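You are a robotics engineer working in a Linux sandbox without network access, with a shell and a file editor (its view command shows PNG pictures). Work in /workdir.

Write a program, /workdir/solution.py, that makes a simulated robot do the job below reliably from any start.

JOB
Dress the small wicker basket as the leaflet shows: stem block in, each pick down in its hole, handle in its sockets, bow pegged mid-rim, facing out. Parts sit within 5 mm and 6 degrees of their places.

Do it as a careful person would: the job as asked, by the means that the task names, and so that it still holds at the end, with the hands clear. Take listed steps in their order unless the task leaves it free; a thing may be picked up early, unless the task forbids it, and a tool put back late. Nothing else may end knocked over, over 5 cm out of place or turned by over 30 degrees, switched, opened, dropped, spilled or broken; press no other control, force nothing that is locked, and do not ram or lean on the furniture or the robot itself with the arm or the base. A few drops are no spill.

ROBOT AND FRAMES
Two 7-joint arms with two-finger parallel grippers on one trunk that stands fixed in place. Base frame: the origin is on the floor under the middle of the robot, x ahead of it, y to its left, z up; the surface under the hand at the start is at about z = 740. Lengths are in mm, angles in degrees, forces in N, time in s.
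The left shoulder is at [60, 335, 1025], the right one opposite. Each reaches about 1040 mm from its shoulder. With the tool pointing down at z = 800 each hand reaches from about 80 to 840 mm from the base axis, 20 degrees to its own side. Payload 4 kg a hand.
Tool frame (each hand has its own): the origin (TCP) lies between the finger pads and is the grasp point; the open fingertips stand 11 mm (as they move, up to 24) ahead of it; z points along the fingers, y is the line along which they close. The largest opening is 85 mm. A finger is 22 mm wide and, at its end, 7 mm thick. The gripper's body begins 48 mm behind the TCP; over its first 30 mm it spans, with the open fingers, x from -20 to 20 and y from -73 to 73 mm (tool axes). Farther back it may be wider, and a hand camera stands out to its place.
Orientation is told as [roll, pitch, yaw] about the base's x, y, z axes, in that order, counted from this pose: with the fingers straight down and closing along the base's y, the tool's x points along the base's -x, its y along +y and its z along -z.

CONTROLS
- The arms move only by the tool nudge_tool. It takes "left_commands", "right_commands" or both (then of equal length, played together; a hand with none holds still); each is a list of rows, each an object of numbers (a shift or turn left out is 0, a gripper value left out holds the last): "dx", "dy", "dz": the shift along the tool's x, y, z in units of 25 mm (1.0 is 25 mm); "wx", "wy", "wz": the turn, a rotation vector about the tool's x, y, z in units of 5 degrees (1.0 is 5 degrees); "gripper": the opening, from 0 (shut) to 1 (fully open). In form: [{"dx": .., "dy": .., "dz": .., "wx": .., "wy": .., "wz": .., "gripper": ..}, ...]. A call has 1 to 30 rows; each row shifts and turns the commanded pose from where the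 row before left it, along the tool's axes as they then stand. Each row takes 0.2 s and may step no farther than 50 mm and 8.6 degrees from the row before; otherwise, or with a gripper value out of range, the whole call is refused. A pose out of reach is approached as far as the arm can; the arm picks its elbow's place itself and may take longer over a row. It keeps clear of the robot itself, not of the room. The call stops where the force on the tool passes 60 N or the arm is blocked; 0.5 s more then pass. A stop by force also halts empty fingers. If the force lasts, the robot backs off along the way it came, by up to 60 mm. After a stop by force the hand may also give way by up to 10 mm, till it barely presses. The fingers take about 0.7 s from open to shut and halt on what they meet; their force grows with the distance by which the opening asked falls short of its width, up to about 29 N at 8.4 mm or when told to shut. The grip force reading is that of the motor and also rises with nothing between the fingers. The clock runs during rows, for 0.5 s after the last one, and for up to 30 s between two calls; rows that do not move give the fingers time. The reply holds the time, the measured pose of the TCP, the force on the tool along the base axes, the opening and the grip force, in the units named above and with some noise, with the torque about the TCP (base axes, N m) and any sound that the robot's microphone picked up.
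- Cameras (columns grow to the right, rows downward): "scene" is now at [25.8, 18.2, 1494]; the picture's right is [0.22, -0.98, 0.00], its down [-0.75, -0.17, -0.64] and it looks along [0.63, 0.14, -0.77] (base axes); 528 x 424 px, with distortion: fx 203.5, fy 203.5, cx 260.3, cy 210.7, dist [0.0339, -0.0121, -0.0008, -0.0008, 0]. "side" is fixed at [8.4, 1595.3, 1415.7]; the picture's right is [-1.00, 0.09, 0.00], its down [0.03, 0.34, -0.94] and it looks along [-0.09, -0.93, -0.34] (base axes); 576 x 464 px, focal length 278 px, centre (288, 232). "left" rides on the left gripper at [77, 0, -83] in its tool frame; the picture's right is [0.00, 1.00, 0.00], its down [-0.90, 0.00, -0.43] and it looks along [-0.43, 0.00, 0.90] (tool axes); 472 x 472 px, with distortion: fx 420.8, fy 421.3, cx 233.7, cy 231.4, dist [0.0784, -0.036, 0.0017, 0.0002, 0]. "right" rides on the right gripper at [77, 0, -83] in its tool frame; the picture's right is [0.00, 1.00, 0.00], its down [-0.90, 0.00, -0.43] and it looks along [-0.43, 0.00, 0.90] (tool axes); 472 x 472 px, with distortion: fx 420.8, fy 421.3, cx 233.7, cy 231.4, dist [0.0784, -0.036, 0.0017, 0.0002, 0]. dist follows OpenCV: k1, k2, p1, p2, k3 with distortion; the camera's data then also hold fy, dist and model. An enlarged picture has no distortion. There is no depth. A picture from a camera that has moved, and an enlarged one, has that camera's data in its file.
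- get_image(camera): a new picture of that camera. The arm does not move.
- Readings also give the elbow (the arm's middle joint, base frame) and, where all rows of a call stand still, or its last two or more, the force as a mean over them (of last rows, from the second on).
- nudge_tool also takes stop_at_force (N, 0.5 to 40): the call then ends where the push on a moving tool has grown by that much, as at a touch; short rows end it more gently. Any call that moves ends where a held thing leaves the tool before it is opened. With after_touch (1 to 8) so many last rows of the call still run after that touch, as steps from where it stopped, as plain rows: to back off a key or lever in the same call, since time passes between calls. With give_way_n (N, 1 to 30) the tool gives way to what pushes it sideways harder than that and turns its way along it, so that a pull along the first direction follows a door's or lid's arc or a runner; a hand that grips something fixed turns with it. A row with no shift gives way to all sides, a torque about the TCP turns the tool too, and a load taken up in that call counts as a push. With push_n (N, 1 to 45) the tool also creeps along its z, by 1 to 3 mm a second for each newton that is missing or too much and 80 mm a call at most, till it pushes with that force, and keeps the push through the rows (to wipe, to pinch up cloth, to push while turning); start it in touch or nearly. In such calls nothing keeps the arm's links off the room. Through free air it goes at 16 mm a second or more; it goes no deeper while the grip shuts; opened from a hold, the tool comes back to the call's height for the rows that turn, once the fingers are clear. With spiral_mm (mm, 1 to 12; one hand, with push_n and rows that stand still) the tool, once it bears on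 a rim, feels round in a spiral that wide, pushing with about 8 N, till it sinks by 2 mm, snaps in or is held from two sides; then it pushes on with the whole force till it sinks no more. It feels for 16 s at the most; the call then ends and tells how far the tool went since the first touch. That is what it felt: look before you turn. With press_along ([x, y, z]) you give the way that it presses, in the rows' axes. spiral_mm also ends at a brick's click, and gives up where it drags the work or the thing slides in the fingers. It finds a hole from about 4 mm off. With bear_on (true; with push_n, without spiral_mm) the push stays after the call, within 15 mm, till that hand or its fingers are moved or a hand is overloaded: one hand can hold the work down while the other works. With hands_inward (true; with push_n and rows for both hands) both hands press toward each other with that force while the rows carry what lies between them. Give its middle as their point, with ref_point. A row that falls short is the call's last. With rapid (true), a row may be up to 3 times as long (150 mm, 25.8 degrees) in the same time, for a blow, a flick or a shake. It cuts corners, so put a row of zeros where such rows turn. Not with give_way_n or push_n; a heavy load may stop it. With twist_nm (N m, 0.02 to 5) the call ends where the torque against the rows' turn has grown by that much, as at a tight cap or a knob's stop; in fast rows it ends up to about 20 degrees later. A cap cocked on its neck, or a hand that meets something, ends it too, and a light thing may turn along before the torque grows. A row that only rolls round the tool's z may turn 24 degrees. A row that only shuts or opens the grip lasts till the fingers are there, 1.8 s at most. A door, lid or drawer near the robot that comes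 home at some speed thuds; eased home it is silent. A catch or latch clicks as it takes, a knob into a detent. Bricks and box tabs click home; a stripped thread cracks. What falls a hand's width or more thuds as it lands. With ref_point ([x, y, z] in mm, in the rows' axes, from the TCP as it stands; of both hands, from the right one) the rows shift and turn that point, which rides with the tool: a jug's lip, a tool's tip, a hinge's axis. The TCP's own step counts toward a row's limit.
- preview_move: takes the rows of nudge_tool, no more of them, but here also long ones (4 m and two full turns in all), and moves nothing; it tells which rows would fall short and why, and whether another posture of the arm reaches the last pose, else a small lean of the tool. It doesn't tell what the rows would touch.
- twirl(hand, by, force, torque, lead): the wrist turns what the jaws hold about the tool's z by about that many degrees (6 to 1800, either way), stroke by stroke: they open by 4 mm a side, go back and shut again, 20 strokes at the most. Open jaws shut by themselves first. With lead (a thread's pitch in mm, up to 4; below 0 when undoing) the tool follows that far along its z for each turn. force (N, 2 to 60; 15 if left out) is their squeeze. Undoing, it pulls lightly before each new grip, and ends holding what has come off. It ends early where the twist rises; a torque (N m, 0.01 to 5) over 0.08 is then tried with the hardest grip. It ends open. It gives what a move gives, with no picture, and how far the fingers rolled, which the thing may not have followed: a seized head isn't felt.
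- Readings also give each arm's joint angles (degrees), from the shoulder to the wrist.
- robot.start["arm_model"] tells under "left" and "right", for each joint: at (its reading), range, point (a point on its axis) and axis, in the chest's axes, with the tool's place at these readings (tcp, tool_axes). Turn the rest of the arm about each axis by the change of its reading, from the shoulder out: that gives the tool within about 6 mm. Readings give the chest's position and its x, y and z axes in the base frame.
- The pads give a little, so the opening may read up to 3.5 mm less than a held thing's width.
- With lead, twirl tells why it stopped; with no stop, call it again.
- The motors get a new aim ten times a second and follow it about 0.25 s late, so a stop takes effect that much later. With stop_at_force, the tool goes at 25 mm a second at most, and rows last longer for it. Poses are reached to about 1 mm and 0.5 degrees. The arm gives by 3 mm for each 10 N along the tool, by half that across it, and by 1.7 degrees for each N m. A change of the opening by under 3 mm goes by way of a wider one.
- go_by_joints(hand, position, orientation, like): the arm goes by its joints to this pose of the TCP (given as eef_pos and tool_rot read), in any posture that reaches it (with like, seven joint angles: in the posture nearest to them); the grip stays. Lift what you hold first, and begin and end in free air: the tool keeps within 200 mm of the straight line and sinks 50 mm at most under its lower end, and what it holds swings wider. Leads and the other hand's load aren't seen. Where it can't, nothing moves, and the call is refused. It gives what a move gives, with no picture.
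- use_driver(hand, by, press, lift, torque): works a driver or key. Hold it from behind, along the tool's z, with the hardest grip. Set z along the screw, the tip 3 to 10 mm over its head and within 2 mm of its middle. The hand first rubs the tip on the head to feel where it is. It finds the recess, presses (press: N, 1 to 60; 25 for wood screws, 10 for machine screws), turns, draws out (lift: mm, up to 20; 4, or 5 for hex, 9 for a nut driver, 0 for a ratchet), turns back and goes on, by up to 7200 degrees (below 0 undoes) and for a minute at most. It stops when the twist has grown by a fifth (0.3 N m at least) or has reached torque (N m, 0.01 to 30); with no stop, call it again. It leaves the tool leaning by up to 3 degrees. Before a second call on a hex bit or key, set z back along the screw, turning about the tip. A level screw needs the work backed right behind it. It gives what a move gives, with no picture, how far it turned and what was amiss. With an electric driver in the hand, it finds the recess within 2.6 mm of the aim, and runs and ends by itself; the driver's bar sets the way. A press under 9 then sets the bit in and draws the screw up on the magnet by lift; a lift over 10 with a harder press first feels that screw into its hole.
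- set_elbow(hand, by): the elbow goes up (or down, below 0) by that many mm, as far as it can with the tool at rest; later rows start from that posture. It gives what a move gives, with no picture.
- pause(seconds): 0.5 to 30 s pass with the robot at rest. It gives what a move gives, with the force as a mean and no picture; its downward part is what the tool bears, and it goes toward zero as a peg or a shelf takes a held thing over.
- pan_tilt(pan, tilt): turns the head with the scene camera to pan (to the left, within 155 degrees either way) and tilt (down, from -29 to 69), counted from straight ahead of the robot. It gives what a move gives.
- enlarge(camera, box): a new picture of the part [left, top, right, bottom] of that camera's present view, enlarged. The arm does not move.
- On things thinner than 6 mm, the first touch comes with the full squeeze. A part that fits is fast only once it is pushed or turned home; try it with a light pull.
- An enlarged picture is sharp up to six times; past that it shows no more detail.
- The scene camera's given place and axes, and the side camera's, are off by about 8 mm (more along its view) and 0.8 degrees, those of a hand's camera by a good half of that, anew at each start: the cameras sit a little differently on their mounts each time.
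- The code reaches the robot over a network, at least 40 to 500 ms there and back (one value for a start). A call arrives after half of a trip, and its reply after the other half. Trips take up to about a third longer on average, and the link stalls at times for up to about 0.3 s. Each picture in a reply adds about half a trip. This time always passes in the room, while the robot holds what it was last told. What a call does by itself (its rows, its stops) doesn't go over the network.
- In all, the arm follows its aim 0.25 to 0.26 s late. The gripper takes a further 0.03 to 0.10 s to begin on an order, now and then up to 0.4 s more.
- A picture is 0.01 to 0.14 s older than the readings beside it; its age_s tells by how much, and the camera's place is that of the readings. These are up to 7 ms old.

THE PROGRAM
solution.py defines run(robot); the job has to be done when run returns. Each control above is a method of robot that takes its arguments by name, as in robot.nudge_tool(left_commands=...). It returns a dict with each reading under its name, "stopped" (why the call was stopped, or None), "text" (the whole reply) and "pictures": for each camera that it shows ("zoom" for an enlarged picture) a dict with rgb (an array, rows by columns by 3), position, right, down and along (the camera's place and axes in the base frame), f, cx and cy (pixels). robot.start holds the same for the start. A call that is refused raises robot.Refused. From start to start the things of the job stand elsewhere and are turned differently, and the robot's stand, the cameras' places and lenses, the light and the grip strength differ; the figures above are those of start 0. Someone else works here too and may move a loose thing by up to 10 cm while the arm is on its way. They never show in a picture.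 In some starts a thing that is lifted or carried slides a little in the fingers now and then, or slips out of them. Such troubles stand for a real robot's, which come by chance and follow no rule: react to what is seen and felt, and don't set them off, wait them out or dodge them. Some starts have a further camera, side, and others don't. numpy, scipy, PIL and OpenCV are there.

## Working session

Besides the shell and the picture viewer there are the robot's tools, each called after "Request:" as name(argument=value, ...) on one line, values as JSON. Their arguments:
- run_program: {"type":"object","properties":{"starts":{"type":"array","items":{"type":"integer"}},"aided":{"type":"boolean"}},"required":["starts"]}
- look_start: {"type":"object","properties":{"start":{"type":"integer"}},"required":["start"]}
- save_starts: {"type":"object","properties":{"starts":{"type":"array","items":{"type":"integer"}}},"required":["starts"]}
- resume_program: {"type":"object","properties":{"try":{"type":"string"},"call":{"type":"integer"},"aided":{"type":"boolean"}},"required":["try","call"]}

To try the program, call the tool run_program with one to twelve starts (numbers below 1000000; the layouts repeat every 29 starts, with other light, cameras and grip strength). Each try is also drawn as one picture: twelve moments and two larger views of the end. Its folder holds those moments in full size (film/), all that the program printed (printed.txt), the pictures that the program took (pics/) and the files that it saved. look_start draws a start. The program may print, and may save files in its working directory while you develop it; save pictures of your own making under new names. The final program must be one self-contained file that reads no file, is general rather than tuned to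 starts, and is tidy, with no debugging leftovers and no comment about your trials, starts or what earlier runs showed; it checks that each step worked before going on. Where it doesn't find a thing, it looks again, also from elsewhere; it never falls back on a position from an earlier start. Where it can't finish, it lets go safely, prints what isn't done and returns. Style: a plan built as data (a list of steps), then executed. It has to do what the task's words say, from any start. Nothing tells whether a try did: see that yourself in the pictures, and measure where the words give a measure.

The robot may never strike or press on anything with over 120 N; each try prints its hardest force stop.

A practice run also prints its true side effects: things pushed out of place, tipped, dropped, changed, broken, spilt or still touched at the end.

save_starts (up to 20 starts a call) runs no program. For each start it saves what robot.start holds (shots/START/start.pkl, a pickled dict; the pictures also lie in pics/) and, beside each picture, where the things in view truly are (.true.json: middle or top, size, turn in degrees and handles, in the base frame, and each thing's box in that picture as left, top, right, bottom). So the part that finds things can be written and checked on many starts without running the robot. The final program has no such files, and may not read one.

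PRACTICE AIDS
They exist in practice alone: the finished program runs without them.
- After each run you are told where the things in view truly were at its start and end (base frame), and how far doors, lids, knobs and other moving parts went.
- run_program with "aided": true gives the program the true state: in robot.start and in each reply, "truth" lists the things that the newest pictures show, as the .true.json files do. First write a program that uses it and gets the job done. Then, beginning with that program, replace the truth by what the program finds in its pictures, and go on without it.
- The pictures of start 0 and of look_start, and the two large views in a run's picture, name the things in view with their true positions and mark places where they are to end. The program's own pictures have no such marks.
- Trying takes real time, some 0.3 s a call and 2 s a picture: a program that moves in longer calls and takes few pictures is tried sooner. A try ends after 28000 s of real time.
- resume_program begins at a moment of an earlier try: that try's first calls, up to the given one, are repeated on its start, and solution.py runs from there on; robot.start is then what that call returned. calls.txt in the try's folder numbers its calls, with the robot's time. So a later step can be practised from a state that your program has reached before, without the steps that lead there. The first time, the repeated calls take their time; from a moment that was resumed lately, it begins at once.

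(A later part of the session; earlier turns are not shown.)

```bash
cd /workdir && cat src/a_base.py src/b_robot.py src/c_parts.py
```

```text
"""Dress the small wicker basket: stem block, twelve picks, handle and bow.

Lengths are in mm and angles in degrees. A pose is a 4 x 4 matrix in the base frame.
"""
import copy
import itertools
from contextlib import suppress
from dataclasses import dataclass
from functools import cache, cached_property

import cv2
import numpy as np
from scipy import ndimage
from scipy.optimize import least_squares
from scipy.spatial.distance import cdist
from scipy.spatial.transform import Rotation


def note(*words):
    pass


class Trouble(Exception):
    """A step did not work."""


# ---------------------------------------------------------------- geometry

UP = np.array([0.0, 0.0, 1.0])
TOOL_DOWN = np.diag([-1.0, 1.0, -1.0])


def norm(vectors):
    return np.linalg.norm(vectors, axis=-1)


def unit(vector):
    return np.asarray(vector, float) / np.linalg.norm(vector)


def wrap(angle, period=360):
    return (angle + period / 2) % period - period / 2


def heading(vector):
    return np.degrees(np.arctan2(vector[1], vector[0]))


def level(angle):
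    """The level unit vector with this heading."""
    return np.array([np.cos(np.radians(angle)), np.sin(np.radians(angle)), 0.0])


def spin(vector):
    return Rotation.from_rotvec(vector, degrees=True).as_matrix()


def spin_of(matrix):
    return Rotation.from_matrix(matrix).as_rotvec(degrees=True)


def pose_of(place, axes=np.eye(3)):
    pose = np.eye(4)
    pose[:3, :3], pose[:3, 3] = axes, place
    return pose


def standing(x, y, z, yaw):
    """The pose of an upright thing."""
    return pose_of([x, y, z], spin(UP * yaw))


def yaw_of(pose):
    return heading(pose[:3, 0])


def inverse(pose):
    return np.linalg.inv(pose)


def placed(pose, points):
    return np.asarray(points, float) @ pose[:3, :3].T + pose[:3, 3]


def shifted(pose, shift):
    return pose_of(pose[:3, 3] + shift, pose[:3, :3])


def turned(point, turn):
    """The pose that turns about a point by a rotation vector."""
    return pose_of(point - spin(turn) @ point, spin(turn))


def turn_between(first, second):
    return spin_of(first[:3, :3].T @ second[:3, :3])


def tilt_of(pose):
    return np.degrees(np.arccos(np.clip(pose[2, 2], -1, 1)))


def between(first, second, share):
    return pose_of(first[:3, 3] * (1 - share) + second[:3, 3] * share,
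                   first[:3, :3] @ spin(turn_between(first, second) * share))


def leaning(toward, tilt):
    """Tool axes: fingers down but swung toward a heading, the hand's camera on that side."""
    swing = Rotation.from_euler("ZY", [toward, -tilt], degrees=True)
    return swing.as_matrix() @ np.diag([1.0, -1.0, -1.0])


def grid(first, second):
    """All pairs of two ranges, as an array of rows by columns by 2."""
    return np.stack(np.meshgrid(first, second, indexing="ij"), -1)


def at_height(points, z):
    points = np.asarray(points, float)
    return np.concatenate([points[..., :2], np.full(points.shape[:-1] + (1,), z, float)], -1)


# ---------------------------------------------------------------- pictures

class View:
    """A picture with its camera; `mount` corrects the camera's given place and axes."""

    def __init__(self, picture, mount=np.zeros(6)):
        self.picture = picture
        self.rgb = np.ascontiguousarray(picture["rgb"][..., :3])
        given = np.array([picture[key] for key in ("right", "down", "along")], float).T
        left, _, right = np.linalg.svd(given)
        given = left @ right
        self.place = np.asarray(picture["position"], float) + given @ mount[:3]
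        self.axes = given @ spin(mount[3:])
        self.focal = np.array([picture["f"], picture.get("fy", picture["f"])], float)
        self.middle = np.array([picture["cx"], picture["cy"]], float)
        self.size = np.array(self.rgb.shape[1::-1])
        self.lens = picture.get("dist")

    @cached_property
    def cast(self):
        """The warmth of the coolest stretch of the picture, which is the table's paint."""
        coarse = self.rgb[::6, ::6].reshape(-1, 3) + 4.0
        coarse = coarse[coarse.max(1) >= np.percentile(coarse.max(1), 30)]
        return np.percentile(np.log(coarse[:, 0] / coarse[:, 2]), 10)

    def within(self, pose):
        """The same view, with its camera told in the frame of this pose."""
        view = copy.copy(self)
        view.place, view.axes = placed(inverse(pose), self.place), pose[:3, :3].T @ self.axes
        return view

    def project(self, points):
        local = (np.asarray(points, float) - self.place) @ self.axes
        depth = np.maximum(local[..., 2], 1.0)
        x, y = local[..., 0] / depth, local[..., 1] / depth
        if self.lens is not None:
            k1, k2, p1, p2, k3 = self.lens
            rr = np.minimum(x * x + y * y, 3.0)
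            gain = 1 + rr * (k1 + rr * (k2 + rr * k3))
            x, y = (x * gain + 2 * p1 * x * y + p2 * (rr + 2 * x * x),
                    y * gain + 2 * p2 * x * y + p1 * (rr + 2 * y * y))
        return np.stack([x, y], -1) * self.focal + self.middle

    def shows(self, points, border=3):
        pixels = self.project(points)
        return np.all((pixels > border) & (pixels < self.size - 1 - border), -1)

    def colours(self, points):
        """The colours seen at an array of points."""
        pixels = self.project(points)
        image = self.rgb.astype(np.float32)
        return np.stack([ndimage.map_coordinates(image[..., channel], [pixels[..., 1], pixels[..., 0]],
                                                 order=1, mode="nearest")
                         for channel in range(3)], -1)

    def tones(self, points):
        """Warmth (0 on the table's paint, 0.8 on wood), greenness and lightness."""
        red, green, blue = np.moveaxis(np.log(self.colours(points) + 4), -1, 0)
        return np.stack([red - blue - self.cast, green - (red + blue) / 2, (red + green + blue) / 3], -1)

    def wood(self, points):
        """From 0 where the table or something grey is seen to 1 where wood or wicker is."""
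        return np.clip((self.tones(points)[..., 0] - 0.3) / 0.35, 0, 1)


# ---------------------------------------------------------------- the robot

UPPER_ARM, FOREARM, HAND_LENGTH = 421.0, 314.0, 310.0
FULL_OPENING = 85.0
CAMERA_PLACE = np.array([77.0, 0.0, -83.0])
CAMERA_ALONG = np.array([-0.4292, 0.0, 0.9032])
CAMERA_DOWN_TILT = 25
EASY_POSTURE = [0, 10, 0, 80, 0, 90, 0]


class Rig:
    """The robot, its newest readings and what is known of its cameras' mounts."""

    def __init__(self, robot):
        self.robot = robot
        self.reading = dict(robot.start)
        self.scene_frame = robot.start["pictures"]["scene"]
        self.arms = [Arm(self, "left", 1), Arm(self, "right", -1)]

    def call(self, control, **arguments):
        try:
            reply = getattr(self.robot, control)(**arguments)
        except self.robot.Refused as refusal:
            raise Trouble(f"{control} was refused: {refusal}") from refusal
        self.reading.update(reply)
        return reply

    def picture(self, camera, box=None):
        if box is None:
            return self.call("get_image", camera=camera)["pictures"][camera]
        return self.call("enlarge", camera=camera, box=box)["pictures"]["zoom"]

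    def scene_view(self, points, mount=np.zeros(6)):
        """The head camera's picture, enlarged round these points."""
        whole = View(self.scene_frame, mount)
        pixels = whole.project(np.reshape(points, (-1, 3)))
        low, high = pixels.min(0), pixels.max(0)
        half = whole.size * np.clip(np.max((high - low + 4) / whole.size), 1 / 6, 1) / 2
        middle = np.clip((low + high) / 2, half, whole.size - half)
        box = [int(round(edge)) for edge in (*(middle - half), *(middle + half))]
        return View(self.picture("scene", box), mount)


class Arm:
    def __init__(self, rig, name, side):
        self.rig, self.name, self.side = rig, name, side
        self.shoulder = np.array([60.0, 335.0 * side, 1025.0])
        self.rest = pose_of([340, 500 * side, 1150], leaning(0, 10))
        self.mount = np.zeros(6)
        self.scene_mount = np.zeros(6)
        self.aim = self.pose
        self.unreached = []
        self.opening = FULL_OPENING
        self.held = None
        self.hold = None
        self.held_width = 0.0

    def read(self, key):
        return np.array(self.rig.reading[f"{self.name}_{key}"], float)

    @property
    def pose(self):
        turn = Rotation.from_euler("xyz", self.read("tool_rot"), degrees=True)
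        return pose_of(self.read("eef_pos"), turn.as_matrix() @ TOOL_DOWN)

    @property
    def width(self):
        return float(self.read("gripper_width"))

    def wrist_and_elbow(self, pose):
        """Their places from the shoulder for a pose, with the elbow at its highest."""
        wrist = pose[:3, 3] - HAND_LENGTH * pose[:3, 2] - self.shoulder
        along, distance = unit(wrist), np.clip(norm(wrist), 250, 730)
        foot = (UPPER_ARM ** 2 - FOREARM ** 2 + distance ** 2) / (2 * distance)
        return wrist, along * foot + unit(UP - along * along[2]) * np.sqrt(UPPER_ARM ** 2 - foot ** 2)

    def reach(self, pose):
        """How far inside the arm's easy range a pose lies, roughly in mm."""
        for other in self.unreached:
            if norm(other[:3, 3] - pose[:3, 3]) < 25 and norm(turn_between(other, pose)) < 12:
                return -30
        wrist, elbow = self.wrist_and_elbow(pose)
        forearm = unit(wrist - elbow) @ pose[:3, :3]
        bend, roll = np.degrees(np.arccos(forearm[2])), abs(heading(forearm))
        return min(720 - norm(wrist), norm(wrist) - 290, 5 * (112 - bend), 5 * (bend - 15), 3 * (160 - roll))

    def lift_elbow(self):
        sag = self.shoulder + self.wrist_and_elbow(self.pose)[1] - self.read("elbow")
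        if norm(sag) > 60 and sag[2] > 5:
            with suppress(Trouble):
                self.rig.call("set_elbow", hand=self.name, by=float(sag[2]) + 5)

    def rows(self, path, step, turn):
        rows, last = [], self.aim
        for pose in path:
            shift, swing = pose[:3, 3] - last[:3, 3], turn_between(last, pose)
            count = int(np.ceil(max(norm(shift) / step, norm(swing[:2]) / turn, norm(swing) / 8.4, 1)))
            for index in range(count):
                axes = last[:3, :3] @ spin(swing * index / count)
                values = np.r_[shift @ axes / 25, swing / 5] / count
                rows.append(dict(zip(("dx", "dy", "dz", "wx", "wy", "wz"), np.round(values, 4).tolist())))
            last = pose
        return rows

    def send(self, rows, **options):
        """Plays rows and tells why they were stopped, if they were."""
        for first in range(0, len(rows), 30):
            stop = self.rig.call("nudge_tool", **{f"{self.name}_commands": rows[first:first + 30]},
                                 **options)["stopped"]
            if stop:
                self.aim = self.pose
                self.check_hold(stop)
                return stop
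        return None

    def check_hold(self, stop=None):
        if self.held and ("left the" in (stop or "") or self.width < min(0.4 * self.held_width, 3.0)):
            thing, self.held = self.held, None
            thing.pose, thing.lost = self.pose @ self.hold, True
            note("SLIP", stop, self.width, self.pose[:3, 3], thing.pose[:3, 3])
            raise Trouble(f"the {thing.kind} left the fingers")

    def move(self, *path, step=45, turn=8):
        """Moves through free air."""
        stop = self.send(self.rows(path, step, turn))
        if not stop and norm(self.pose[:3, 3] - path[-1][:3, 3]) > 15:
            self.unreached.append(path[-1])
            self.aim, stop = self.pose, "it fell short"
        if stop:
            raise Trouble(f"the {self.name} hand did not arrive: {stop}")
        self.aim = path[-1]
        self.check_hold()

    def wait(self, rows=1):
        self.send([{"dx": 0.0}] * rows)

    def feel(self, goal, force, step=5):
        """Moves slowly toward a pose and tells whether a touch ended the move."""
        if self.send(self.rows([goal], step, 2), stop_at_force=force):
            return True
        self.aim = goal
        self.check_hold()
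        return False

    def probe(self, sway):
        """Sways the hand to both sides; gives the torque (N m) with which its load is held from below."""
        middle, torques = self.aim, []
        for sign in (1, -1):
            self.move(shifted(middle, sway * sign))
            torques.append(self.read("moment") @ np.cross(UP, unit(sway)))
        self.move(middle)
        note("probe", np.array(torques) * 100)
        return abs(torques[0] - torques[1])

    def joints_to(self, pose, posture):
        angles = Rotation.from_matrix(pose[:3, :3] @ TOOL_DOWN).as_euler("xyz", degrees=True)
        stop = self.rig.call("go_by_joints", hand=self.name, position=pose[:3, 3].tolist(),
                             orientation=angles.tolist(), like=list(posture))["stopped"]
        self.aim = self.pose if stop else pose
        self.check_hold(stop)
        if stop:
            raise Trouble(f"the {self.name} hand did not arrive: {stop}")

    def settle(self, pose, points=np.zeros(3), tolerance=0.6):
        """Takes up a near pose exactly, judged by points that ride with the tool."""
        aim = pose
        for _ in range(3):
            self.joints_to(aim, self.read("joint angles").tolist())
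            errors = np.atleast_2d(placed(pose, points) - placed(self.pose, points))
            if norm(errors[:, :2]).max() < tolerance:
                return
            aim = shifted(aim, 0.6 * errors.mean(0))

    def grip(self, opening):
        self.opening = float(np.clip(opening, 0, FULL_OPENING))
        self.send([{"gripper": self.opening / FULL_OPENING}])
        return self.width

    def view(self):
        self.wait()
        return View(self.rig.picture(self.name), self.mount)


def viewing(point, distance, axes):
    """The tool pose at which the hand's camera looks at a point."""
    return pose_of(point - axes @ (CAMERA_PLACE + CAMERA_ALONG * distance), axes)


# ---------------------------------------------------------------- the kit
# A thing's frame has its origin at the middle of its foot; x points from front to back.
# The bow's origin is the top of its peg's slot.

TABLE = 740.0
BLOCK = np.array([56.0, 252.0, 45.0])
RACK = np.array([190.0, 116.0, 40.0])
HOLDER = np.array([312.0, 36.0, 34.0])
STAND = np.array([60.0, 90.0, 12.0])
RIM_TOP, RIM_RADIUS, RIM_STRAIGHT = 110.0, 56.0, 98.0
HANDLE_TOP, HANDLE_SPAN = 195.0, 141.0
KNOB = 24.0
STEM = 6.0
LENGTHS = {"berry": 155, "cotton": 149, "star": 166, "eucalyptus": 171, "willow": 205}

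RACK_FEET = np.array([(x, y, 10.0) for x in (-75, 0, 75) for y in (-38, 38)])
HANDLE_IN_HOLDER = pose_of([0, 0, 8.0])
BOW_ON_STAND = pose_of([0, 0, 111.0])

# The leaflet: the block's back row and its front row, each from left to right.
BLOCK_HOLES = np.array([(18, 94.5 - 42 * index, 45) for index in range(6)]
                       + [(-18, 115.5 - 42 * index, 45) for index in range(6)])
LEAFLET = ["eucalyptus", "willow", "willow", "willow", "willow", "eucalyptus",
           "berry", "cotton", "star", "star", "cotton", "berry"]
HOLE_DEPTH, SOCKET_DEPTH = 35.0, 33.0
BLOCK_SEAT = pose_of([0, 0, 6.0])
HANDLE_SEATS = [standing(0, 0, 105 - SOCKET_DEPTH, yaw) for yaw in (-90, 90)]
BOW_SEAT = pose_of([-RIM_RADIUS, 0, RIM_TOP])


def rectangle(size, grow=0.0, pitch=4.0):
    """Points along the outline of a box's top, and the outward directions there."""
    points, normals = [], []
    for axis, sign in itertools.product((0, 1), (-1, 1)):
        normal, along = np.eye(3)[axis] * sign, np.eye(3)[1 - axis]
        reach = size[1 - axis] / 2 + grow - pitch
        for offset in np.linspace(-reach, reach, int(2 * reach / pitch) + 1):
            points.append(normal * (size[axis] / 2 + grow) + along * offset + UP * size[2])
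            normals.append(normal)
    return np.array(points), np.array(normals)


def oval(radius, z, pitch=4.0):
    """Points along the basket's rim at this radius, and the outward directions there."""
    points, normals = [], []
    for sign in (-1, 1):
        for y in np.arange(-RIM_STRAIGHT, RIM_STRAIGHT, pitch):
            points.append([sign * radius, sign * y, z])
            normals.append([sign, 0, 0])
        for angle in np.arange(0, 180, np.degrees(pitch / radius)):
            points.append(sign * (level(angle) * radius + [0, RIM_STRAIGHT, 0]) + UP * z)
            normals.append(sign * level(angle))
    return np.array(points), np.array(normals, float)


def filled(size, pitch=4.0):
    """Points all over a box's top."""
    spans = [np.linspace(-side / 2 + pitch / 2, side / 2 - pitch / 2, int(side / pitch)) for side in size[:2]]
    return at_height(grid(*spans).reshape(-1, 2), size[2])


def balls(points, radius):
    """Rows of (x, y, z, radius)."""
    points = np.reshape(points, (-1, 3))
    return np.c_[points, np.full(len(points), radius, float)]


def box_balls(size, radius=10):
    return np.vstack([balls(at_height(filled(size, 1.6 * radius), z), radius)
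                      for z in np.arange(size[2] - radius, 0, -2 * radius)])


def head_balls(kind, *parts):
    return np.array([(0, y, LENGTHS[kind] - depth, radius) for y, depth, radius in parts], float)


def handle_line():
    """Points along the handle, from one peg's tip to the other's."""
    arch = [(HANDLE_SPAN * np.cos(angle), 0, 50 + (HANDLE_TOP - 50) * np.sin(angle) ** 0.8)
            for angle in np.linspace(0, np.pi, 47)[1:-1]]
    leg = np.array([(HANDLE_SPAN, 0, z) for z in range(6, 62, 9)])
    return np.vstack([leg, arch, leg[::-1] * [-1, 1, 1]])


HEADS = {
    "willow": head_balls("willow", (0, 12, 9), (0, 28, 19), (0, 44, 20), (0, 60, 20), (0, 78, 16)),
    "eucalyptus": head_balls("eucalyptus", (0, 16, 16), (0, 33, 18.5), (0, 52, 18)),
    "berry": head_balls("berry", (0, 17, 16.5), (0, 25, 15)),
    "cotton": head_balls("cotton", (0, 16.5, 16.5)),
    "star": head_balls("star", (0, 4, 4), (0, 11, 6), (0, 20, 7), (-8, 17, 6), (8, 17, 6),
                       (-15, 15, 4), (15, 15, 4), (-9, 31, 5), (9, 31, 5)),
}
SHAPES = {
    "block": box_balls(BLOCK), "rack": box_balls(RACK), "holder": box_balls(HOLDER),
    "stand": np.vstack([box_balls(STAND, 8),
                        balls([(0, y, z) for y in range(-24, 25, 12) for z in range(21, 106, 12)], 7)]),
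    "basket": np.vstack([balls(oval(RIM_RADIUS, RIM_TOP - 6, 6)[0], 6)]
                        + [balls(oval(RIM_RADIUS - 8 + z / 16, z, 11)[0], 6) for z in (88, 70, 52, 34, 14)]),
    "handle": balls(handle_line(), 7),
    "bow": np.vstack([balls([UP * KNOB], 9), balls([(x, 0, z) for x in (-8, 8) for z in range(-45, 10, 9)], 6),
                      balls([(-16, y, z) for y in range(-32, 33, 16) for z in (-20, -38, -56, -74)], 9)]),
    **{kind: np.vstack([balls([UP * z for z in range(4, LENGTHS[kind] - 25, 8)], 3.5), head])
       for kind, head in HEADS.items()},
}


@dataclass(eq=False)
class Thing:
    """`home` is where it stood in the kit; `lost` says that it has to be looked for."""
    kind: str
    pose: np.ndarray
    home: np.ndarray
    support: "Thing" = None
    lost: bool = False

    @property
    def at_home(self):
        return np.allclose(self.pose, self.home)

    def balls(self, pose=None):
        shape = SHAPES[self.kind]
        return np.c_[placed(self.pose if pose is None else pose, shape[:, :3]), shape[:, 3]]


def lying(kind, toward):
    """The axes of a pick that lies on the table with its tip toward a heading."""
    rise = 0 if kind == "star" else np.degrees(14 / (LENGTHS[kind] - 25))
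    return spin(UP * toward) @ spin([0, rise - 90, 0])
```

```bash
cd /workdir && cat src/d_vision.py
```

```text
# ---------------------------------------------------------------- finding things

WORK_AREA = ((220, 880), (-520, 720))
HEAD_TONES = {"berry": (1.25, -0.44), "cotton": (0.3, 0.02), "star": (1.35, 0.29),
              "eucalyptus": (0.0, 0.2), "willow": (0.92, 0.53), None: (0.82, 0.08)}
OUTLINES = {"basket": oval(61.5, RIM_TOP - 6), "rack": rectangle(RACK),
            "holder": rectangle(HOLDER), "stand": rectangle(STAND)}


def box_marks(size):
    """Marks of a wooden box: (heights at which wood is looked for, points, weight)."""
    heights = (3, size[2])
    return [(heights, filled(size), 1), (heights, rectangle(size, 10)[0], -1)]


def ring(radius, angles):
    return np.array([level(angle) * radius for angle in angles])


MARKS = {
    "block": box_marks(BLOCK),
    "rack": box_marks(RACK),
    "holder": box_marks(HOLDER),
    "basket": [((104,), oval(RIM_RADIUS, 0)[0], 0.7), ((104, 30), oval(RIM_RADIUS - 22, 0)[0], 0.3),
               ((104, 5), oval(RIM_RADIUS + 18, 0)[0], -1)],
    "stand": [((STAND[2],), filled(STAND), 0.5), ((3, STAND[2]), rectangle(STAND, 10)[0], -0.5),
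              ((135,), ring(4, range(0, 360, 60)), 0.5), ((135,), ring(20, range(-80, 81, 20)), -0.5)],
}


def best_places(layers, cells, yaws, count, allowed):
    """The best (x, y, yaw) for layers of (map over the cells, points, weight)."""
    pitch = cells[1, 0, 0] - cells[0, 0, 0]
    scores = np.zeros((len(yaws),) + cells.shape[:2], np.float32)
    for score, yaw in zip(scores, yaws):
        for image, points, weight in layers:
            offsets = np.rint((points @ spin(UP * yaw).T)[:, :2] / pitch).astype(int)
            half = np.abs(offsets).max(0)
            kernel = np.zeros(2 * half + 1, np.float32)
            np.add.at(kernel, tuple((offsets + half).T), weight / len(points))
            score += cv2.filter2D(image.astype(np.float32), -1, kernel, borderType=cv2.BORDER_REPLICATE)
    best, places = np.where(allowed, scores.max(0), -9), []
    for _ in range(count):
        index = np.unravel_index(best.argmax(), best.shape)
        places.append((*cells[index], yaws[scores[:, index[0], index[1]].argmax()]))
        best[norm(cells - cells[index]) < 90] = -9
    return places


def candidates(views, kind, count, area=WORK_AREA, taken=()):
    """Rough poses of a thing on the table, away from the places that are taken, the best first."""
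    cells = grid(np.arange(*area[0], 4.0), np.arange(*area[1], 4.0))
    yaws = np.arange(-36, 37, 6.0) if kind == "stand" else np.arange(-90, 90, 3.0)
    allowed = np.all([norm(cells - place[:2]) > 55 for place in taken], 0)

    def wood_at(z):
        points = at_height(cells, TABLE + z)
        seen = np.array([view.shows(points) for view in views])
        return ((seen * [view.wood(points) for view in views]).sum(0) + 0.005) / (seen.sum(0) + 0.01)

    layers = [(np.min([wood_at(z) for z in heights], 0), points, weight)
              for heights, points, weight in MARKS[kind]]
    return [standing(x, y, TABLE, yaw) for x, y, yaw in best_places(layers, cells, yaws, count, allowed)]


def fit_level(pose, misfit, scale):
    """The upright pose near the given one with the least misfit, and what misfit remains."""
    def posed(values):
        return standing(values[0], values[1], pose[2, 3], values[2])

    start = np.array([pose[0, 3], pose[1, 3], yaw_of(pose)])
    fit = least_squares(lambda values: np.r_[misfit(posed(values)).ravel(), (values - start) * 0.01],
                        start, loss="cauchy", f_scale=scale)
    return posed(fit.x), misfit(posed(fit.x))


def fit_outline(view, pose, outline):
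    """Fits an outline to the edge of the wood; gives the pose and the share of it that fits."""
    points, normals = outline
    for reach in (14, 5, 3):
        offsets = np.arange(-reach - 3, reach + 3.1, 0.5)
        lines = placed(pose, points[:, None] + normals[:, None] * offsets[:, None])
        colours = view.colours(lines)
        warmth = (colours[..., 0] - colours[..., 2] * np.exp(view.cast + 0.15)).clip(0)
        warmth /= np.percentile(warmth, 85) + 1
        fall = -ndimage.gaussian_filter1d(warmth, 2, axis=1, order=1)[:, 6:-6]
        peak = fall.argmax(1)
        near = np.abs(np.arange(fall.shape[1]) - peak[:, None]) <= 3
        weights = near * fall.clip(1e-6) ** 2
        edges = points + normals * ((weights @ offsets[6:-6]) / weights.sum(1))[:, None]
        found = (fall.max(1) > 0.04) & view.shows(lines[:, 0]) & view.shows(lines[:, -1])
        if found.sum() < 10:
            return pose, 0.0
        edges = placed(pose, edges[found])
        pose, misfit = fit_level(pose, lambda trial: np.sum(
            (placed(inverse(trial), edges) - points[found]) * normals[found], 1), reach / 4)
    return pose, float(np.sum(np.abs(misfit) < 1.5) / len(points))


def dark_spot(view, point, radius):
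    """The middle of the round dark spot on wood that lies near this point, or None."""
    span = np.arange(-radius - 4, radius + 4.1, 0.25)
    offsets = at_height(grid(span, span), 0)
    distance = norm(offsets)
    if not view.shows(point + offsets[[0, 0, -1, -1], [0, -1, 0, -1]]).all():
        return None
    for _ in range(4):
        red = view.colours(point + offsets)[..., 0] + 1
        around = red[(distance > radius + 2) & (distance < radius + 3.2)]
        light, floor = np.median(around), np.percentile(red[distance < radius + 1], 8)
        dark = np.clip(((light - red) / max(light - floor, 1) - 0.35) / 0.3, 0, 1) * (distance < radius + 2)
        if floor > 0.7 * light or dark.sum() < 10:
            return None
        point = point + np.tensordot(dark, offsets, 2) / dark.sum()
    size = np.sqrt(dark.sum() / np.pi) * 0.25
    clean = np.percentile(around, 8) > (light + floor) / 2
    return point if clean and 0.7 < size / radius < 1.35 else None


def block_holes(view, pose, reach, swing, among=range(12)):
    """The block's holes that are seen near a rough pose of it, by their numbers."""
    span = np.arange(-130 - reach, 130 + reach, 1.0)
    cells = grid(span + pose[0, 3], span + pose[1, 3])
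    light = np.log(view.colours(at_height(cells, pose[2, 3] + BLOCK[2]))[..., 0] + 10)
    around = np.min([np.roll(light, np.rint(shift[:2]).astype(int), (0, 1))
                     for shift in ring(7, range(0, 360, 45))], 0)
    spots = cv2.GaussianBlur(np.clip(around - light, 0, 0.6), (0, 0), 1.5)
    yaws = yaw_of(pose) + np.arange(-swing, swing + 0.1, 1.0)
    allowed = norm(cells - pose[:2, 3]) <= reach
    x, y, yaw = best_places([(spots, BLOCK_HOLES[list(among)], 1)], cells, yaws, 1, allowed)[0]
    pose = standing(x, y, pose[2, 3], yaw)
    holes = {index: dark_spot(view, placed(pose, BLOCK_HOLES[index]), 3.3) for index in among}
    return {index: hole for index, hole in holes.items() if hole is not None}


def fit_block(pose, holes, slack=2):
    """The block's pose from its holes, and how many of them agree with it."""
    if len(holes) < 2:
        return pose, 0
    model, seen = BLOCK_HOLES[list(holes)], np.array(list(holes.values()))
    pose = shifted(pose, at_height(np.median(seen - placed(pose, model), 0), 0))
    pose, misfit = fit_level(pose, lambda trial: (placed(trial, model) - seen)[:, :2], 1.5)
    return pose, int(np.sum(norm(misfit) < slack))


def fit_held_block(view, pose):
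    """The pose of the block in the fingers, which may have tipped about its pinch; None if unseen."""
    found = []
    for tip in (0, -4, 4, -8, 8, -12, 12):
        tipped = pose @ turned(UP * BLOCK[2], [tip, 0, 0])
        holes = block_holes(view.within(tipped), np.eye(4), 15, 2)
        found.append((fit_block(np.eye(4), holes, 1.5)[1], tipped, holes))
        if found[-1][0] >= max(6, len(holes)):
            break
    count, tipped, holes = max(found, key=lambda option: option[0])
    if count < 4:
        return None
    pixels, leeway = view.project(placed(tipped, list(holes.values()))), np.array([1, 10, 5, 8, 1, 1])

    def posed(values):
        return tipped @ pose_of(values[:3]) @ turned(UP * BLOCK[2], values[3:])

    fit = least_squares(lambda values: np.r_[
        (view.project(placed(posed(values), BLOCK_HOLES[list(holes)])) - pixels).ravel(), values / leeway],
        np.zeros(6), loss="soft_l1")
    return posed(fit.x)


def head_shares(view, pose):
    """For each kind of pick, how much it looks as if one stood at this pose."""
    patch = at_height(grid(np.arange(-4, 4.1), np.arange(-9, 9.1)).reshape(-1, 2), 0)
    tones = np.array(list(HEAD_TONES.values()))
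    shares = {}
    for kind, length in LENGTHS.items():
        seen = view.tones(placed(pose, patch + UP * (length - 18)))[:, None, :2]
        shares[kind] = np.mean(norm((seen - tones) * [1, 2]).argmin(1) == list(HEAD_TONES).index(kind))
    return shares


def find_rod(view, tip, axis, radius, length, reach):
    """A brown rod before the table, near its expected tip and axis: two points of it, or None."""
    sight = unit(view.place - tip)
    side = unit(np.cross(axis, sight))
    ups, across = np.arange(-reach - 10, length, 0.5), np.arange(-reach - 14, reach + 14, 0.25)
    colours = view.colours(tip + ups[:, None, None] * axis + across[:, None] * side)
    warmth = (colours[..., 0] - colours[..., 2] * np.exp(view.cast + 0.1)) / np.median(colours[..., 2])
    brown = np.clip(warmth / 0.25, 0, 1)
    core = ndimage.uniform_filter1d(brown, int(6 * radius) | 1, axis=1)
    flank = int(4 * (2 * radius + 3))
    ridge = core - np.maximum(np.roll(core, flank, 1), np.roll(core, -flank, 1))

    def along_line(image, offsets):
        columns = np.rint((offsets - across[0]) * 4).astype(int).clip(0, len(across) - 1)
        return image[np.arange(len(ups)), columns]

    ends = grid(np.arange(-reach, reach + 0.1), np.arange(-reach, reach + 0.1)).reshape(-1, 2)
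    ends = ends[np.abs(ends[:, 0] - ends[:, 1]) <= 0.3 * length]
    lines = ends[:, :1] + (ends[:, 1:] - ends[:, :1]) * ups / length
    line = lines[along_line(ridge, lines)[:, ups > 0].mean(1).argmax()]
    evidence = np.cumsum((along_line(ridge, line) - 0.3)[::-1])[::-1]
    if evidence.max() < 0.25 * length:
        return None
    rows = (along_line(ridge, line) > 0.4) & (ups > ups[evidence.argmax()] + 4)
    if rows.sum() < 16:
        return None
    for _ in range(2):
        weights = brown[rows] * (np.abs(across - line[rows, None]) < radius + 3.5) + 1e-9
        middles = weights @ across / weights.sum(1)
        good = np.abs(middles - line[rows]) <= max(0.4, np.percentile(np.abs(middles - line[rows]), 80))
        slope, offset = np.polyfit(ups[rows][good], middles[good], 1)
        line = offset + slope * ups
    strength = along_line(ndimage.uniform_filter1d(warmth, int(4 * radius) | 1, axis=1), line)
    first = np.flatnonzero(rows)[:16]
    evidence = np.cumsum((strength - 0.4 * np.median(strength[first]))[::-1])[::-1]
    end = ups[np.where(np.abs(ups - ups[first[0]] + 4) < 8, evidence, -np.inf).argmax()]
    end += 0.5 * radius * abs(sight @ axis) / np.sqrt(1 - (sight @ axis) ** 2)
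    return [tip + axis * up + side * (offset + slope * up) for up in (end, length)]


def fit_hold(hold, pinch, sightings):
    """Refits a held thing's pose in the hand to sightings of its rods.

    A sighting is (tool pose, camera place, the rod's tip in the thing's frame, the two points seen).
    Gives the pose and the worst misfit.
    """
    def posed(values):
        return hold @ pose_of(values[:3]) @ turned(pinch, values[3:6])

    def misfits(values):
        errors = []
        for tool, camera, tip, (low, high) in sightings:
            side = unit(np.cross(high - low, camera - low))
            up = unit(np.cross(camera - low, side))
            foot, top = placed(tool @ posed(values), [tip, tip + UP * norm(high - low)])
            errors += [(foot - low) @ side - values[6], ((foot - low) @ up - values[7]) / 2,
                       ((top - high) @ side - values[6]) * min(1, norm(high - low) / 80)]
        return np.array(errors)

    leeway = np.array([4, 4, 4, 8, 8, 8, 0.8, 1.5])
    fit = least_squares(lambda values: np.r_[misfits(values) / 0.3, values / leeway], np.zeros(8))
    return posed(fit.x), float(np.abs(misfits(fit.x)).max())


def fit_mount(block, sightings, leeway):
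    """Fits a camera's mount and the block's pose to sightings (picture, holes' numbers, pixels)."""
    def posed(values):
        return standing(*(block[:3, 3] + values[6:9]), yaw_of(block) + values[9])

    def misfits(values):
        return np.concatenate([View(picture, values[:6]).project(placed(posed(values), BLOCK_HOLES[numbers]))
                               - pixels for picture, numbers, pixels in sightings]).ravel()

    fit = least_squares(lambda values: np.r_[misfits(values), 0.3 * values / leeway], np.zeros(10),
                        x_scale=leeway, loss="soft_l1", f_scale=0.7)
    return fit.x[:6], posed(fit.x), float(np.std(misfits(fit.x)))
```

```bash
cd /workdir && cat src/e_room.py
```

```text
# ---------------------------------------------------------------- keeping clear

def fingertip(opening):
    """How far the fingertips stand ahead of the TCP."""
    return np.interp(opening, [35, 56, 70, 85], [24, 20, 16, 11])


@cache
def hand_boxes(opening):
    """The hand as boxes in the tool frame: their middles and half sizes."""
    inner, tip = opening / 2, fingertip(opening)
    finger = [(-11, 11, inner, inner + 6.5, tip - 7, tip), (-11, 11, inner, inner + 13, tip - 39, tip - 7),
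              (-20, 20, inner, inner + 32, tip - 70, tip - 41)]
    spans = finger + [(x0, x1, -y1, -y0, z0, z1) for x0, x1, y0, y1, z0, z1 in finger] + [
        (-20, 20, -68, 68, -95, -48), (-38, 38, -38, 38, -130, -95), (-55, -30, -20, 20, -125, -80),
        (35, 100, -15, 15, -118, -80), (-45, 82, -52, 52, -165, -130), (-46, 46, -46, 46, -350, -165)]
    spans = np.reshape(spans, (-1, 3, 2))
    return spans.mean(2), (spans[..., 1] - spans[..., 0]) / 2


def table_gap(pose, opening):
    middles, halves = hand_boxes(opening)
    return (pose[2, 3] + middles @ pose[2, :3] - halves @ np.abs(pose[2, :3])).min() - TABLE


def hand_gap(pose, opening, obstacles):
    """The least distance from the hand to some balls."""
    middles, halves = hand_boxes(opening)
    local = (obstacles[:, :3] - pose[:3, 3]) @ pose[:3, :3]
    near = (np.abs(local[:, 0]) < 135) & (np.abs(local[:, 1]) < 105) & (local[:, 2] < 62)
    beyond = np.abs(local[near, None] - middles) - halves
    return (norm(beyond.clip(0)) + beyond.max(2).clip(max=0) - obstacles[near, 3:]).min(initial=20)


def ball_gap(first, second):
    low, high = first[:, :3].min(0) - 55, first[:, :3].max(0) + 55
    second = second[np.all((second[:, :3] > low) & (second[:, :3] < high), 1)]
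    return (cdist(first[:, :3], second[:, :3]) - first[:, 3:] - second[:, 3]).min(initial=20)


def gap_at(arm, pose, obstacles):
    """The least distance from the hand, and what it holds, to the obstacles and the table."""
    opening = round(arm.width)
    gap = min(hand_gap(pose, opening, obstacles), table_gap(pose, opening))
    if arm.held is None:
        return gap
    load = arm.held.balls(pose @ arm.hold)
    return min(gap, ball_gap(load, obstacles), (load[:, 2] - load[:, 3]).min() - TABLE)


def poses_along(path, pitch=12):
    for first, second in zip(path, path[1:]):
        count = int((norm(second[:3, 3] - first[:3, 3]) + 2.5 * norm(turn_between(first, second))) / pitch) + 1
        for share in np.arange(1, count + 1) / count:
            yield between(first, second, share)


def detours(arm, start, goal):
    """Ways from one pose to another, as lists of poses, the shortest first."""
    middle = between(start, goal, 0.5)
    facing = heading(middle[:3, 3] - arm.shoulder)
    middles = [middle] + [pose_of(middle[:3, 3], leaning(facing, tilt)) for tilt in (20, 0, 40)]
    asides = [np.zeros(3)] + [level(angle) * size for size in (60, 130) for angle in range(0, 360, 45)]
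    options = [(0, [goal])]
    for rise, aside, (rank, middle) in itertools.product((0, 35, 70, 120, 180), asides, enumerate(middles)):
        top = max(start[2, 3], goal[2, 3]) + rise
        path = [shifted(pose, UP * (top - pose[2, 3])) for pose in (start, shifted(middle, aside), goal)]
        cost = 1 + rise + norm(aside) + 90 * min(rank, 1) + rank
        options += [(cost, path + [goal]), (cost + 60, [path[0], path[1], goal]),
                    (cost + 60, path[1:] + [goal]), (cost + 100, [path[1], goal])]
    return [path for _, path in sorted(options, key=lambda option: option[0])]


def route(arm, goal, obstacles):
    """Waypoints to a pose that keep the hand and its load clear and in reach."""
    start = arm.aim
    ends = [(pose[:3, 3], gap_at(arm, pose, obstacles)) for pose in (start, goal)]

    def passable(path, margin, slope, least_reach):
        if min(map(arm.reach, path)) < least_reach:
            return False
        for pose in poses_along([start] + path):
            needed = min(margin, *(gap - 1.5 + slope * norm(pose[:3, 3] - place) for place, gap in ends))
            if arm.reach(pose) < least_reach or gap_at(arm, pose, obstacles) < needed:
                return False
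        return True

    paths = detours(arm, start, goal)
    for margin, slope, least_reach in ((14, 0.12, 8), (7, 0.03, -8), (3, -0.03, -12)):
        least_reach = min(least_reach, arm.reach(start) - 3, arm.reach(goal) - 3)
        for path in paths:
            if passable(path, margin, slope, least_reach):
                return path
        note("route loosened")
    raise Trouble(f"no free way for the {arm.name} hand")


def way_out(thing, obstacles):
    """The direction in which a thing is best drawn out from among the others."""
    axis = thing.pose[:3, 2]
    ways = [UP] + [way for way in (unit(UP + axis), axis) if way[2] > 0.3 and tilt_of(thing.pose) > 5]
    return max(ways, key=lambda way: sum(
        min(3, ball_gap(thing.balls(shifted(thing.pose, way * distance)), obstacles))
        for distance in range(5, 70, 8)))


# ---------------------------------------------------------------- choosing poses

@dataclass(eq=False)
class Pinch:
    """A way to hold a thing, in the thing's frame. A `straight` one is entered along the fingers."""
    tool: np.ndarray
    point: np.ndarray
    width: float
    cost: float
    room: float = 16
    straight: bool = False


@dataclass(eq=False)
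class Move:
    """A thing's way in one hand to a seat on a base, or without a base to a place on the table.

    `drop` is the height over the seat at which it is let go; the hand comes and leaves by `ways`.
    """
    arm: Arm
    thing: Thing
    pinch: Pinch
    base: Thing
    seat: np.ndarray
    drop: float
    ways: tuple
    misses: int = 0

    @property
    def goal(self):
        return self.base.pose @ self.seat if self.base else self.seat


# The height and width that are pinched, how far ahead of the TCP, and the hand's headings.
ALL_ROUND = tuple(range(-100, 101, 10))
GRIPS = {
    "block": (42, 56, 14, (-90, 90)), "handle": (HANDLE_TOP, 14, 10, (0, 180)),
    "bow": (KNOB, 17, 16, range(-40, 41, 10)),
    "willow": (180, 40, 12, ALL_ROUND), "eucalyptus": (149, 36, 14, ALL_ROUND),
    "berry": (138, 33, 15, ALL_ROUND), "cotton": (132, 33, 15, ALL_ROUND), "star": (151, 38, 15, (0, 180)),
}
DROPS = {"block": range(20, 46, 2), "handle": (0,), "bow": (0,), **dict.fromkeys(LENGTHS, range(0, 25, 3))}


def ahead_for(depth, tilt):
    """How far ahead of the TCP a point lies when tilted fingers reach this deep past it."""
    return fingertip(0) - (depth - 11 * np.sin(np.radians(abs(tilt)))) / np.cos(np.radians(tilt))


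@cache
def upright_pinches(kind):
    height, width, ahead, headings = GRIPS[kind]
    sways = range(-40, 41, 10) if kind == "handle" else (0,)
    pinches = []
    for toward, tilt, sway in itertools.product(headings, range(0, 51, 5), sways):
        axes = spin(level(toward) * sway) @ leaning(toward, tilt)
        cost = 0.05 * abs(tilt - 10) + 0.15 * abs(sway)
        if kind == "bow":
            ahead, cost = ahead_for(12 if abs(toward) <= 10 else 9, tilt), cost + 0.03 * abs(toward)
        pinches.append(Pinch(pose_of(UP * height - axes[:, 2] * ahead, axes), UP * height, width, cost,
                             10 if kind == "block" else 16))
    return pinches


@cache
def fallen_pinches(kind):
    """Pinches from all sides, on a pick's head or on its stem."""
    height, width, ahead, _ = GRIPS[kind]
    pinches = []
    for toward in range(0, 360, 15):
        for tilt in range(-60, 61, 10) if kind != "star" else ():
            axes = leaning(toward, tilt)
            pinches.append(Pinch(pose_of(UP * height - axes[:, 2] * ahead, axes), UP * height, width + 2,
                                 2 + 0.05 * abs(tilt), 20))
        for up, tilt, side, depth in itertools.product(range(45, height - 20, 10), range(40, 121, 10),
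                                                       (1, -1), (12, 7, 3.5)):
            axes = leaning(toward, tilt * side)
            tool = pose_of(UP * up - axes[:, 2] * ahead_for(depth, 90 - tilt), axes)
            if hand_gap(tool, STEM, HEADS[kind]) > 5:
                pinches.append(Pinch(tool, UP * up, STEM, 5 - depth / 3 + 0.03 * (height - up), 18, True))
    return pinches


def hand_way(pose, opening, straight, obstacles):
    """The gap that the hand keeps on its better way to or from a pose, and that way."""
    ways = [-pose[:3, 2]] if straight else [UP, -pose[:3, 2]]
    gaps = []
    for way in ways:
        gaps.append(min(hand_gap(shifted(pose, way * distance), opening, obstacles)
                        for distance in (0, 15, 35, 60)))
        if gaps[-1] > 3:
            break
    return max(gaps), ways[np.argmax(gaps)]


def ending(arms, tool, pinch, drops, obstacles):
    """How a pinch can end at a tool pose: (score, each arm's reach, drop, the way out), or None."""
    if tool[2, 2] > 0.1:
        return None
    reaches = [min(60, *(arm.reach(shifted(tool, UP * rise)) for rise in (0, 60, 115))) for arm in arms]
    if max(reaches) < 0 or hand_gap(shifted(tool, UP * max(drops)), pinch.width + 6, obstacles) < -1:
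        return None
    options = []
    for drop in drops:
        pose = shifted(tool, UP * drop)
        gap = min(table_gap(pose, pinch.width), hand_gap(pose, pinch.width, obstacles),
                  hand_gap(pose, pinch.width + 6, obstacles))
        if gap > -1:
            free, way = hand_way(pose, pinch.width + 6, pinch.straight, obstacles)
            gap = min(gap, free, hand_gap(shifted(pose, UP * 25), pinch.width, obstacles))
        if gap > -1:
            options.append((1.5 * min(gap, 3) - 0.4 * drop, reaches, drop, way))
        if gap > 3:
            break
    return max(options, key=lambda option: option[0], default=None)


def plan_move(arms, thing, pinches, base, seats, obstacles):
    """The best way to take a thing so that it can go to one of the seats, or None."""
    best, best_score, endings = None, -np.inf, {}
    for pinch in sorted(pinches, key=lambda pinch: pinch.cost):
        start, opening = thing.pose @ pinch.tool, pinch.width + pinch.room
        if start[2, 2] > -0.45 or 16.7 - pinch.cost < best_score or table_gap(start, pinch.width) < 0.3:
            continue
        reaches = [min(arm.reach(start), arm.reach(shifted(start, UP * 70))) for arm in arms]
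        if max(reaches) < 0 or hand_gap(start, opening, obstacles) < 0.5:
            continue
        gap, way = hand_way(start, opening, pinch.straight, obstacles)
        if gap < 0.5:
            continue
        for seat in seats:
            tool = (base.pose @ seat if base else seat) @ pinch.tool
            key = (pinch.width, (tool.round(2) + 0.0).tobytes())
            if key not in endings:
                endings[key] = ending(arms, tool, pinch, DROPS[thing.kind], obstacles)
            if endings[key]:
                score, there, drop, way_back = endings[key]
                both = np.minimum(reaches, there)
                score += 0.5 * min(gap, 10) + 0.12 * both.max() - pinch.cost
                if both.max() >= 0 and score > best_score:
                    best = Move(arms[both.argmax()], thing, pinch, base, seat, drop, (way, way_back))
                    best_score = score
    return best


def plan_look(arm, point, distance, toward, slant, obstacles):
    """A pose from which the hand's camera looks down on a point, slanting toward a heading."""
    options = []
    for swing, tilt, extra in itertools.product(range(-90, 91, 15), range(-15, 66, 10), (0, 40, -30, 90, 140)):
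        axes = leaning(toward + swing, tilt)
        wanted = leaning(toward, slant)[:, 2]
        off = np.degrees(np.arccos(np.clip(axes @ CAMERA_ALONG @ wanted, -1, 1)))
        options.append((abs(swing) / 3 + 2.5 * off + abs(extra) / 3, viewing(point, distance + extra, axes)))
    for _, pose in sorted(options, key=lambda option: option[0]):
        if arm.reach(pose) > 12 and gap_at(arm, pose, obstacles) > 15:
            return pose
    raise Trouble(f"the {arm.name} camera cannot be brought over {np.round(point)}")


def plan_touch(arm, points, obstacles):
    """A pose at which the shut fingers' lowest edge lies on the first point and can go on to the others."""
    options = []
    for toward, tilt in itertools.product(range(-90, 91, 15), range(0, 46, 5)):
        axes = leaning(toward, tilt)
        poses = [pose_of(point - axes @ [-min(tilt, 9), 0, fingertip(0)], axes) for point in points]
        reach = min(arm.reach(shifted(pose, UP * rise)) for pose in poses for rise in (0, 70))
        gap = min(hand_gap(shifted(pose, UP * rise), 0, obstacles) for pose in poses for rise in (-4, 25))
        turn = norm(turn_between(arm.aim, poses[0]))
        if reach > 0 and gap > 0:
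            options.append((min(gap, 8) + 0.1 * min(reach, 30) - 0.15 * tilt - 0.02 * turn, poses[0]))
    if not options:
        raise Trouble(f"the fingers cannot be brought to {np.round(points[0])}")
    return max(options, key=lambda option: option[0])[1]


def plan_showing(arm, tip, length, spots, backdrop, obstacles):
    """Up to three poses that show a held rod to the head camera from different sides."""
    rod = tip + UP * np.linspace(-12, length, 6)[:, None]

    def shown(pose):
        if arm.reach(pose) < 15:
            return False
        points = placed(pose @ arm.hold, rod)
        side = np.cross(unit(points[-1] - points[0]), unit(backdrop.place - points[0]))
        around = points[:, None] + unit(side) * np.arange(-20, 21, 4)[:, None]
        if norm(side) < 0.4 or not backdrop.shows(around).all() or backdrop.wood(around).mean() > 0.06:
            return False
        sights = points[[1, -1], None] + unit(backdrop.place - points[0]) * np.arange(20, 420, 15)[:, None]
        return hand_gap(pose, round(arm.width), balls(sights, 0)) > 6 and gap_at(arm, pose, obstacles) > 12

    upright = inverse(arm.hold)[:3, :3]
    best = (-1, [])
    for spot in spots:
        facing = heading(spot - (arm.shoulder + backdrop.place) / 2)
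        poses = {}
        for swing, share in itertools.product(range(-90, 91, 15), (0.3, 0, 0.65, 1, -0.4)):
            toward = facing + swing
            tilted = spin(UP * (toward - heading(upright[:, 1]) - 90)) @ upright
            axes = between(pose_of(spot, leaning(toward, 0)), pose_of(spot, tilted), share)[:3, :3]
            pose = pose_of(spot - axes @ placed(arm.hold, tip), axes)
            if swing not in poses and shown(pose):
                poses[swing] = pose
        for first, last in itertools.combinations(sorted(poses), 2):
            middle = min(poses, key=lambda swing: abs(2 * swing - first - last))
            score = min(last - first, 120) - 0.1 * (abs(first) + abs(last)) - 0.2 * abs(2 * middle - first - last)
            if score > best[0]:
                best = (score, [poses[swing] for swing in sorted({first, middle, last})])
        if best[0] > 100:
            break
    if best[0] < 35:
        raise Trouble(f"the {arm.held.kind} cannot be shown to the head camera")
    return sorted((best[1], best[1][::-1]), key=lambda poses: norm(turn_between(arm.aim, poses[0])))[0]
```

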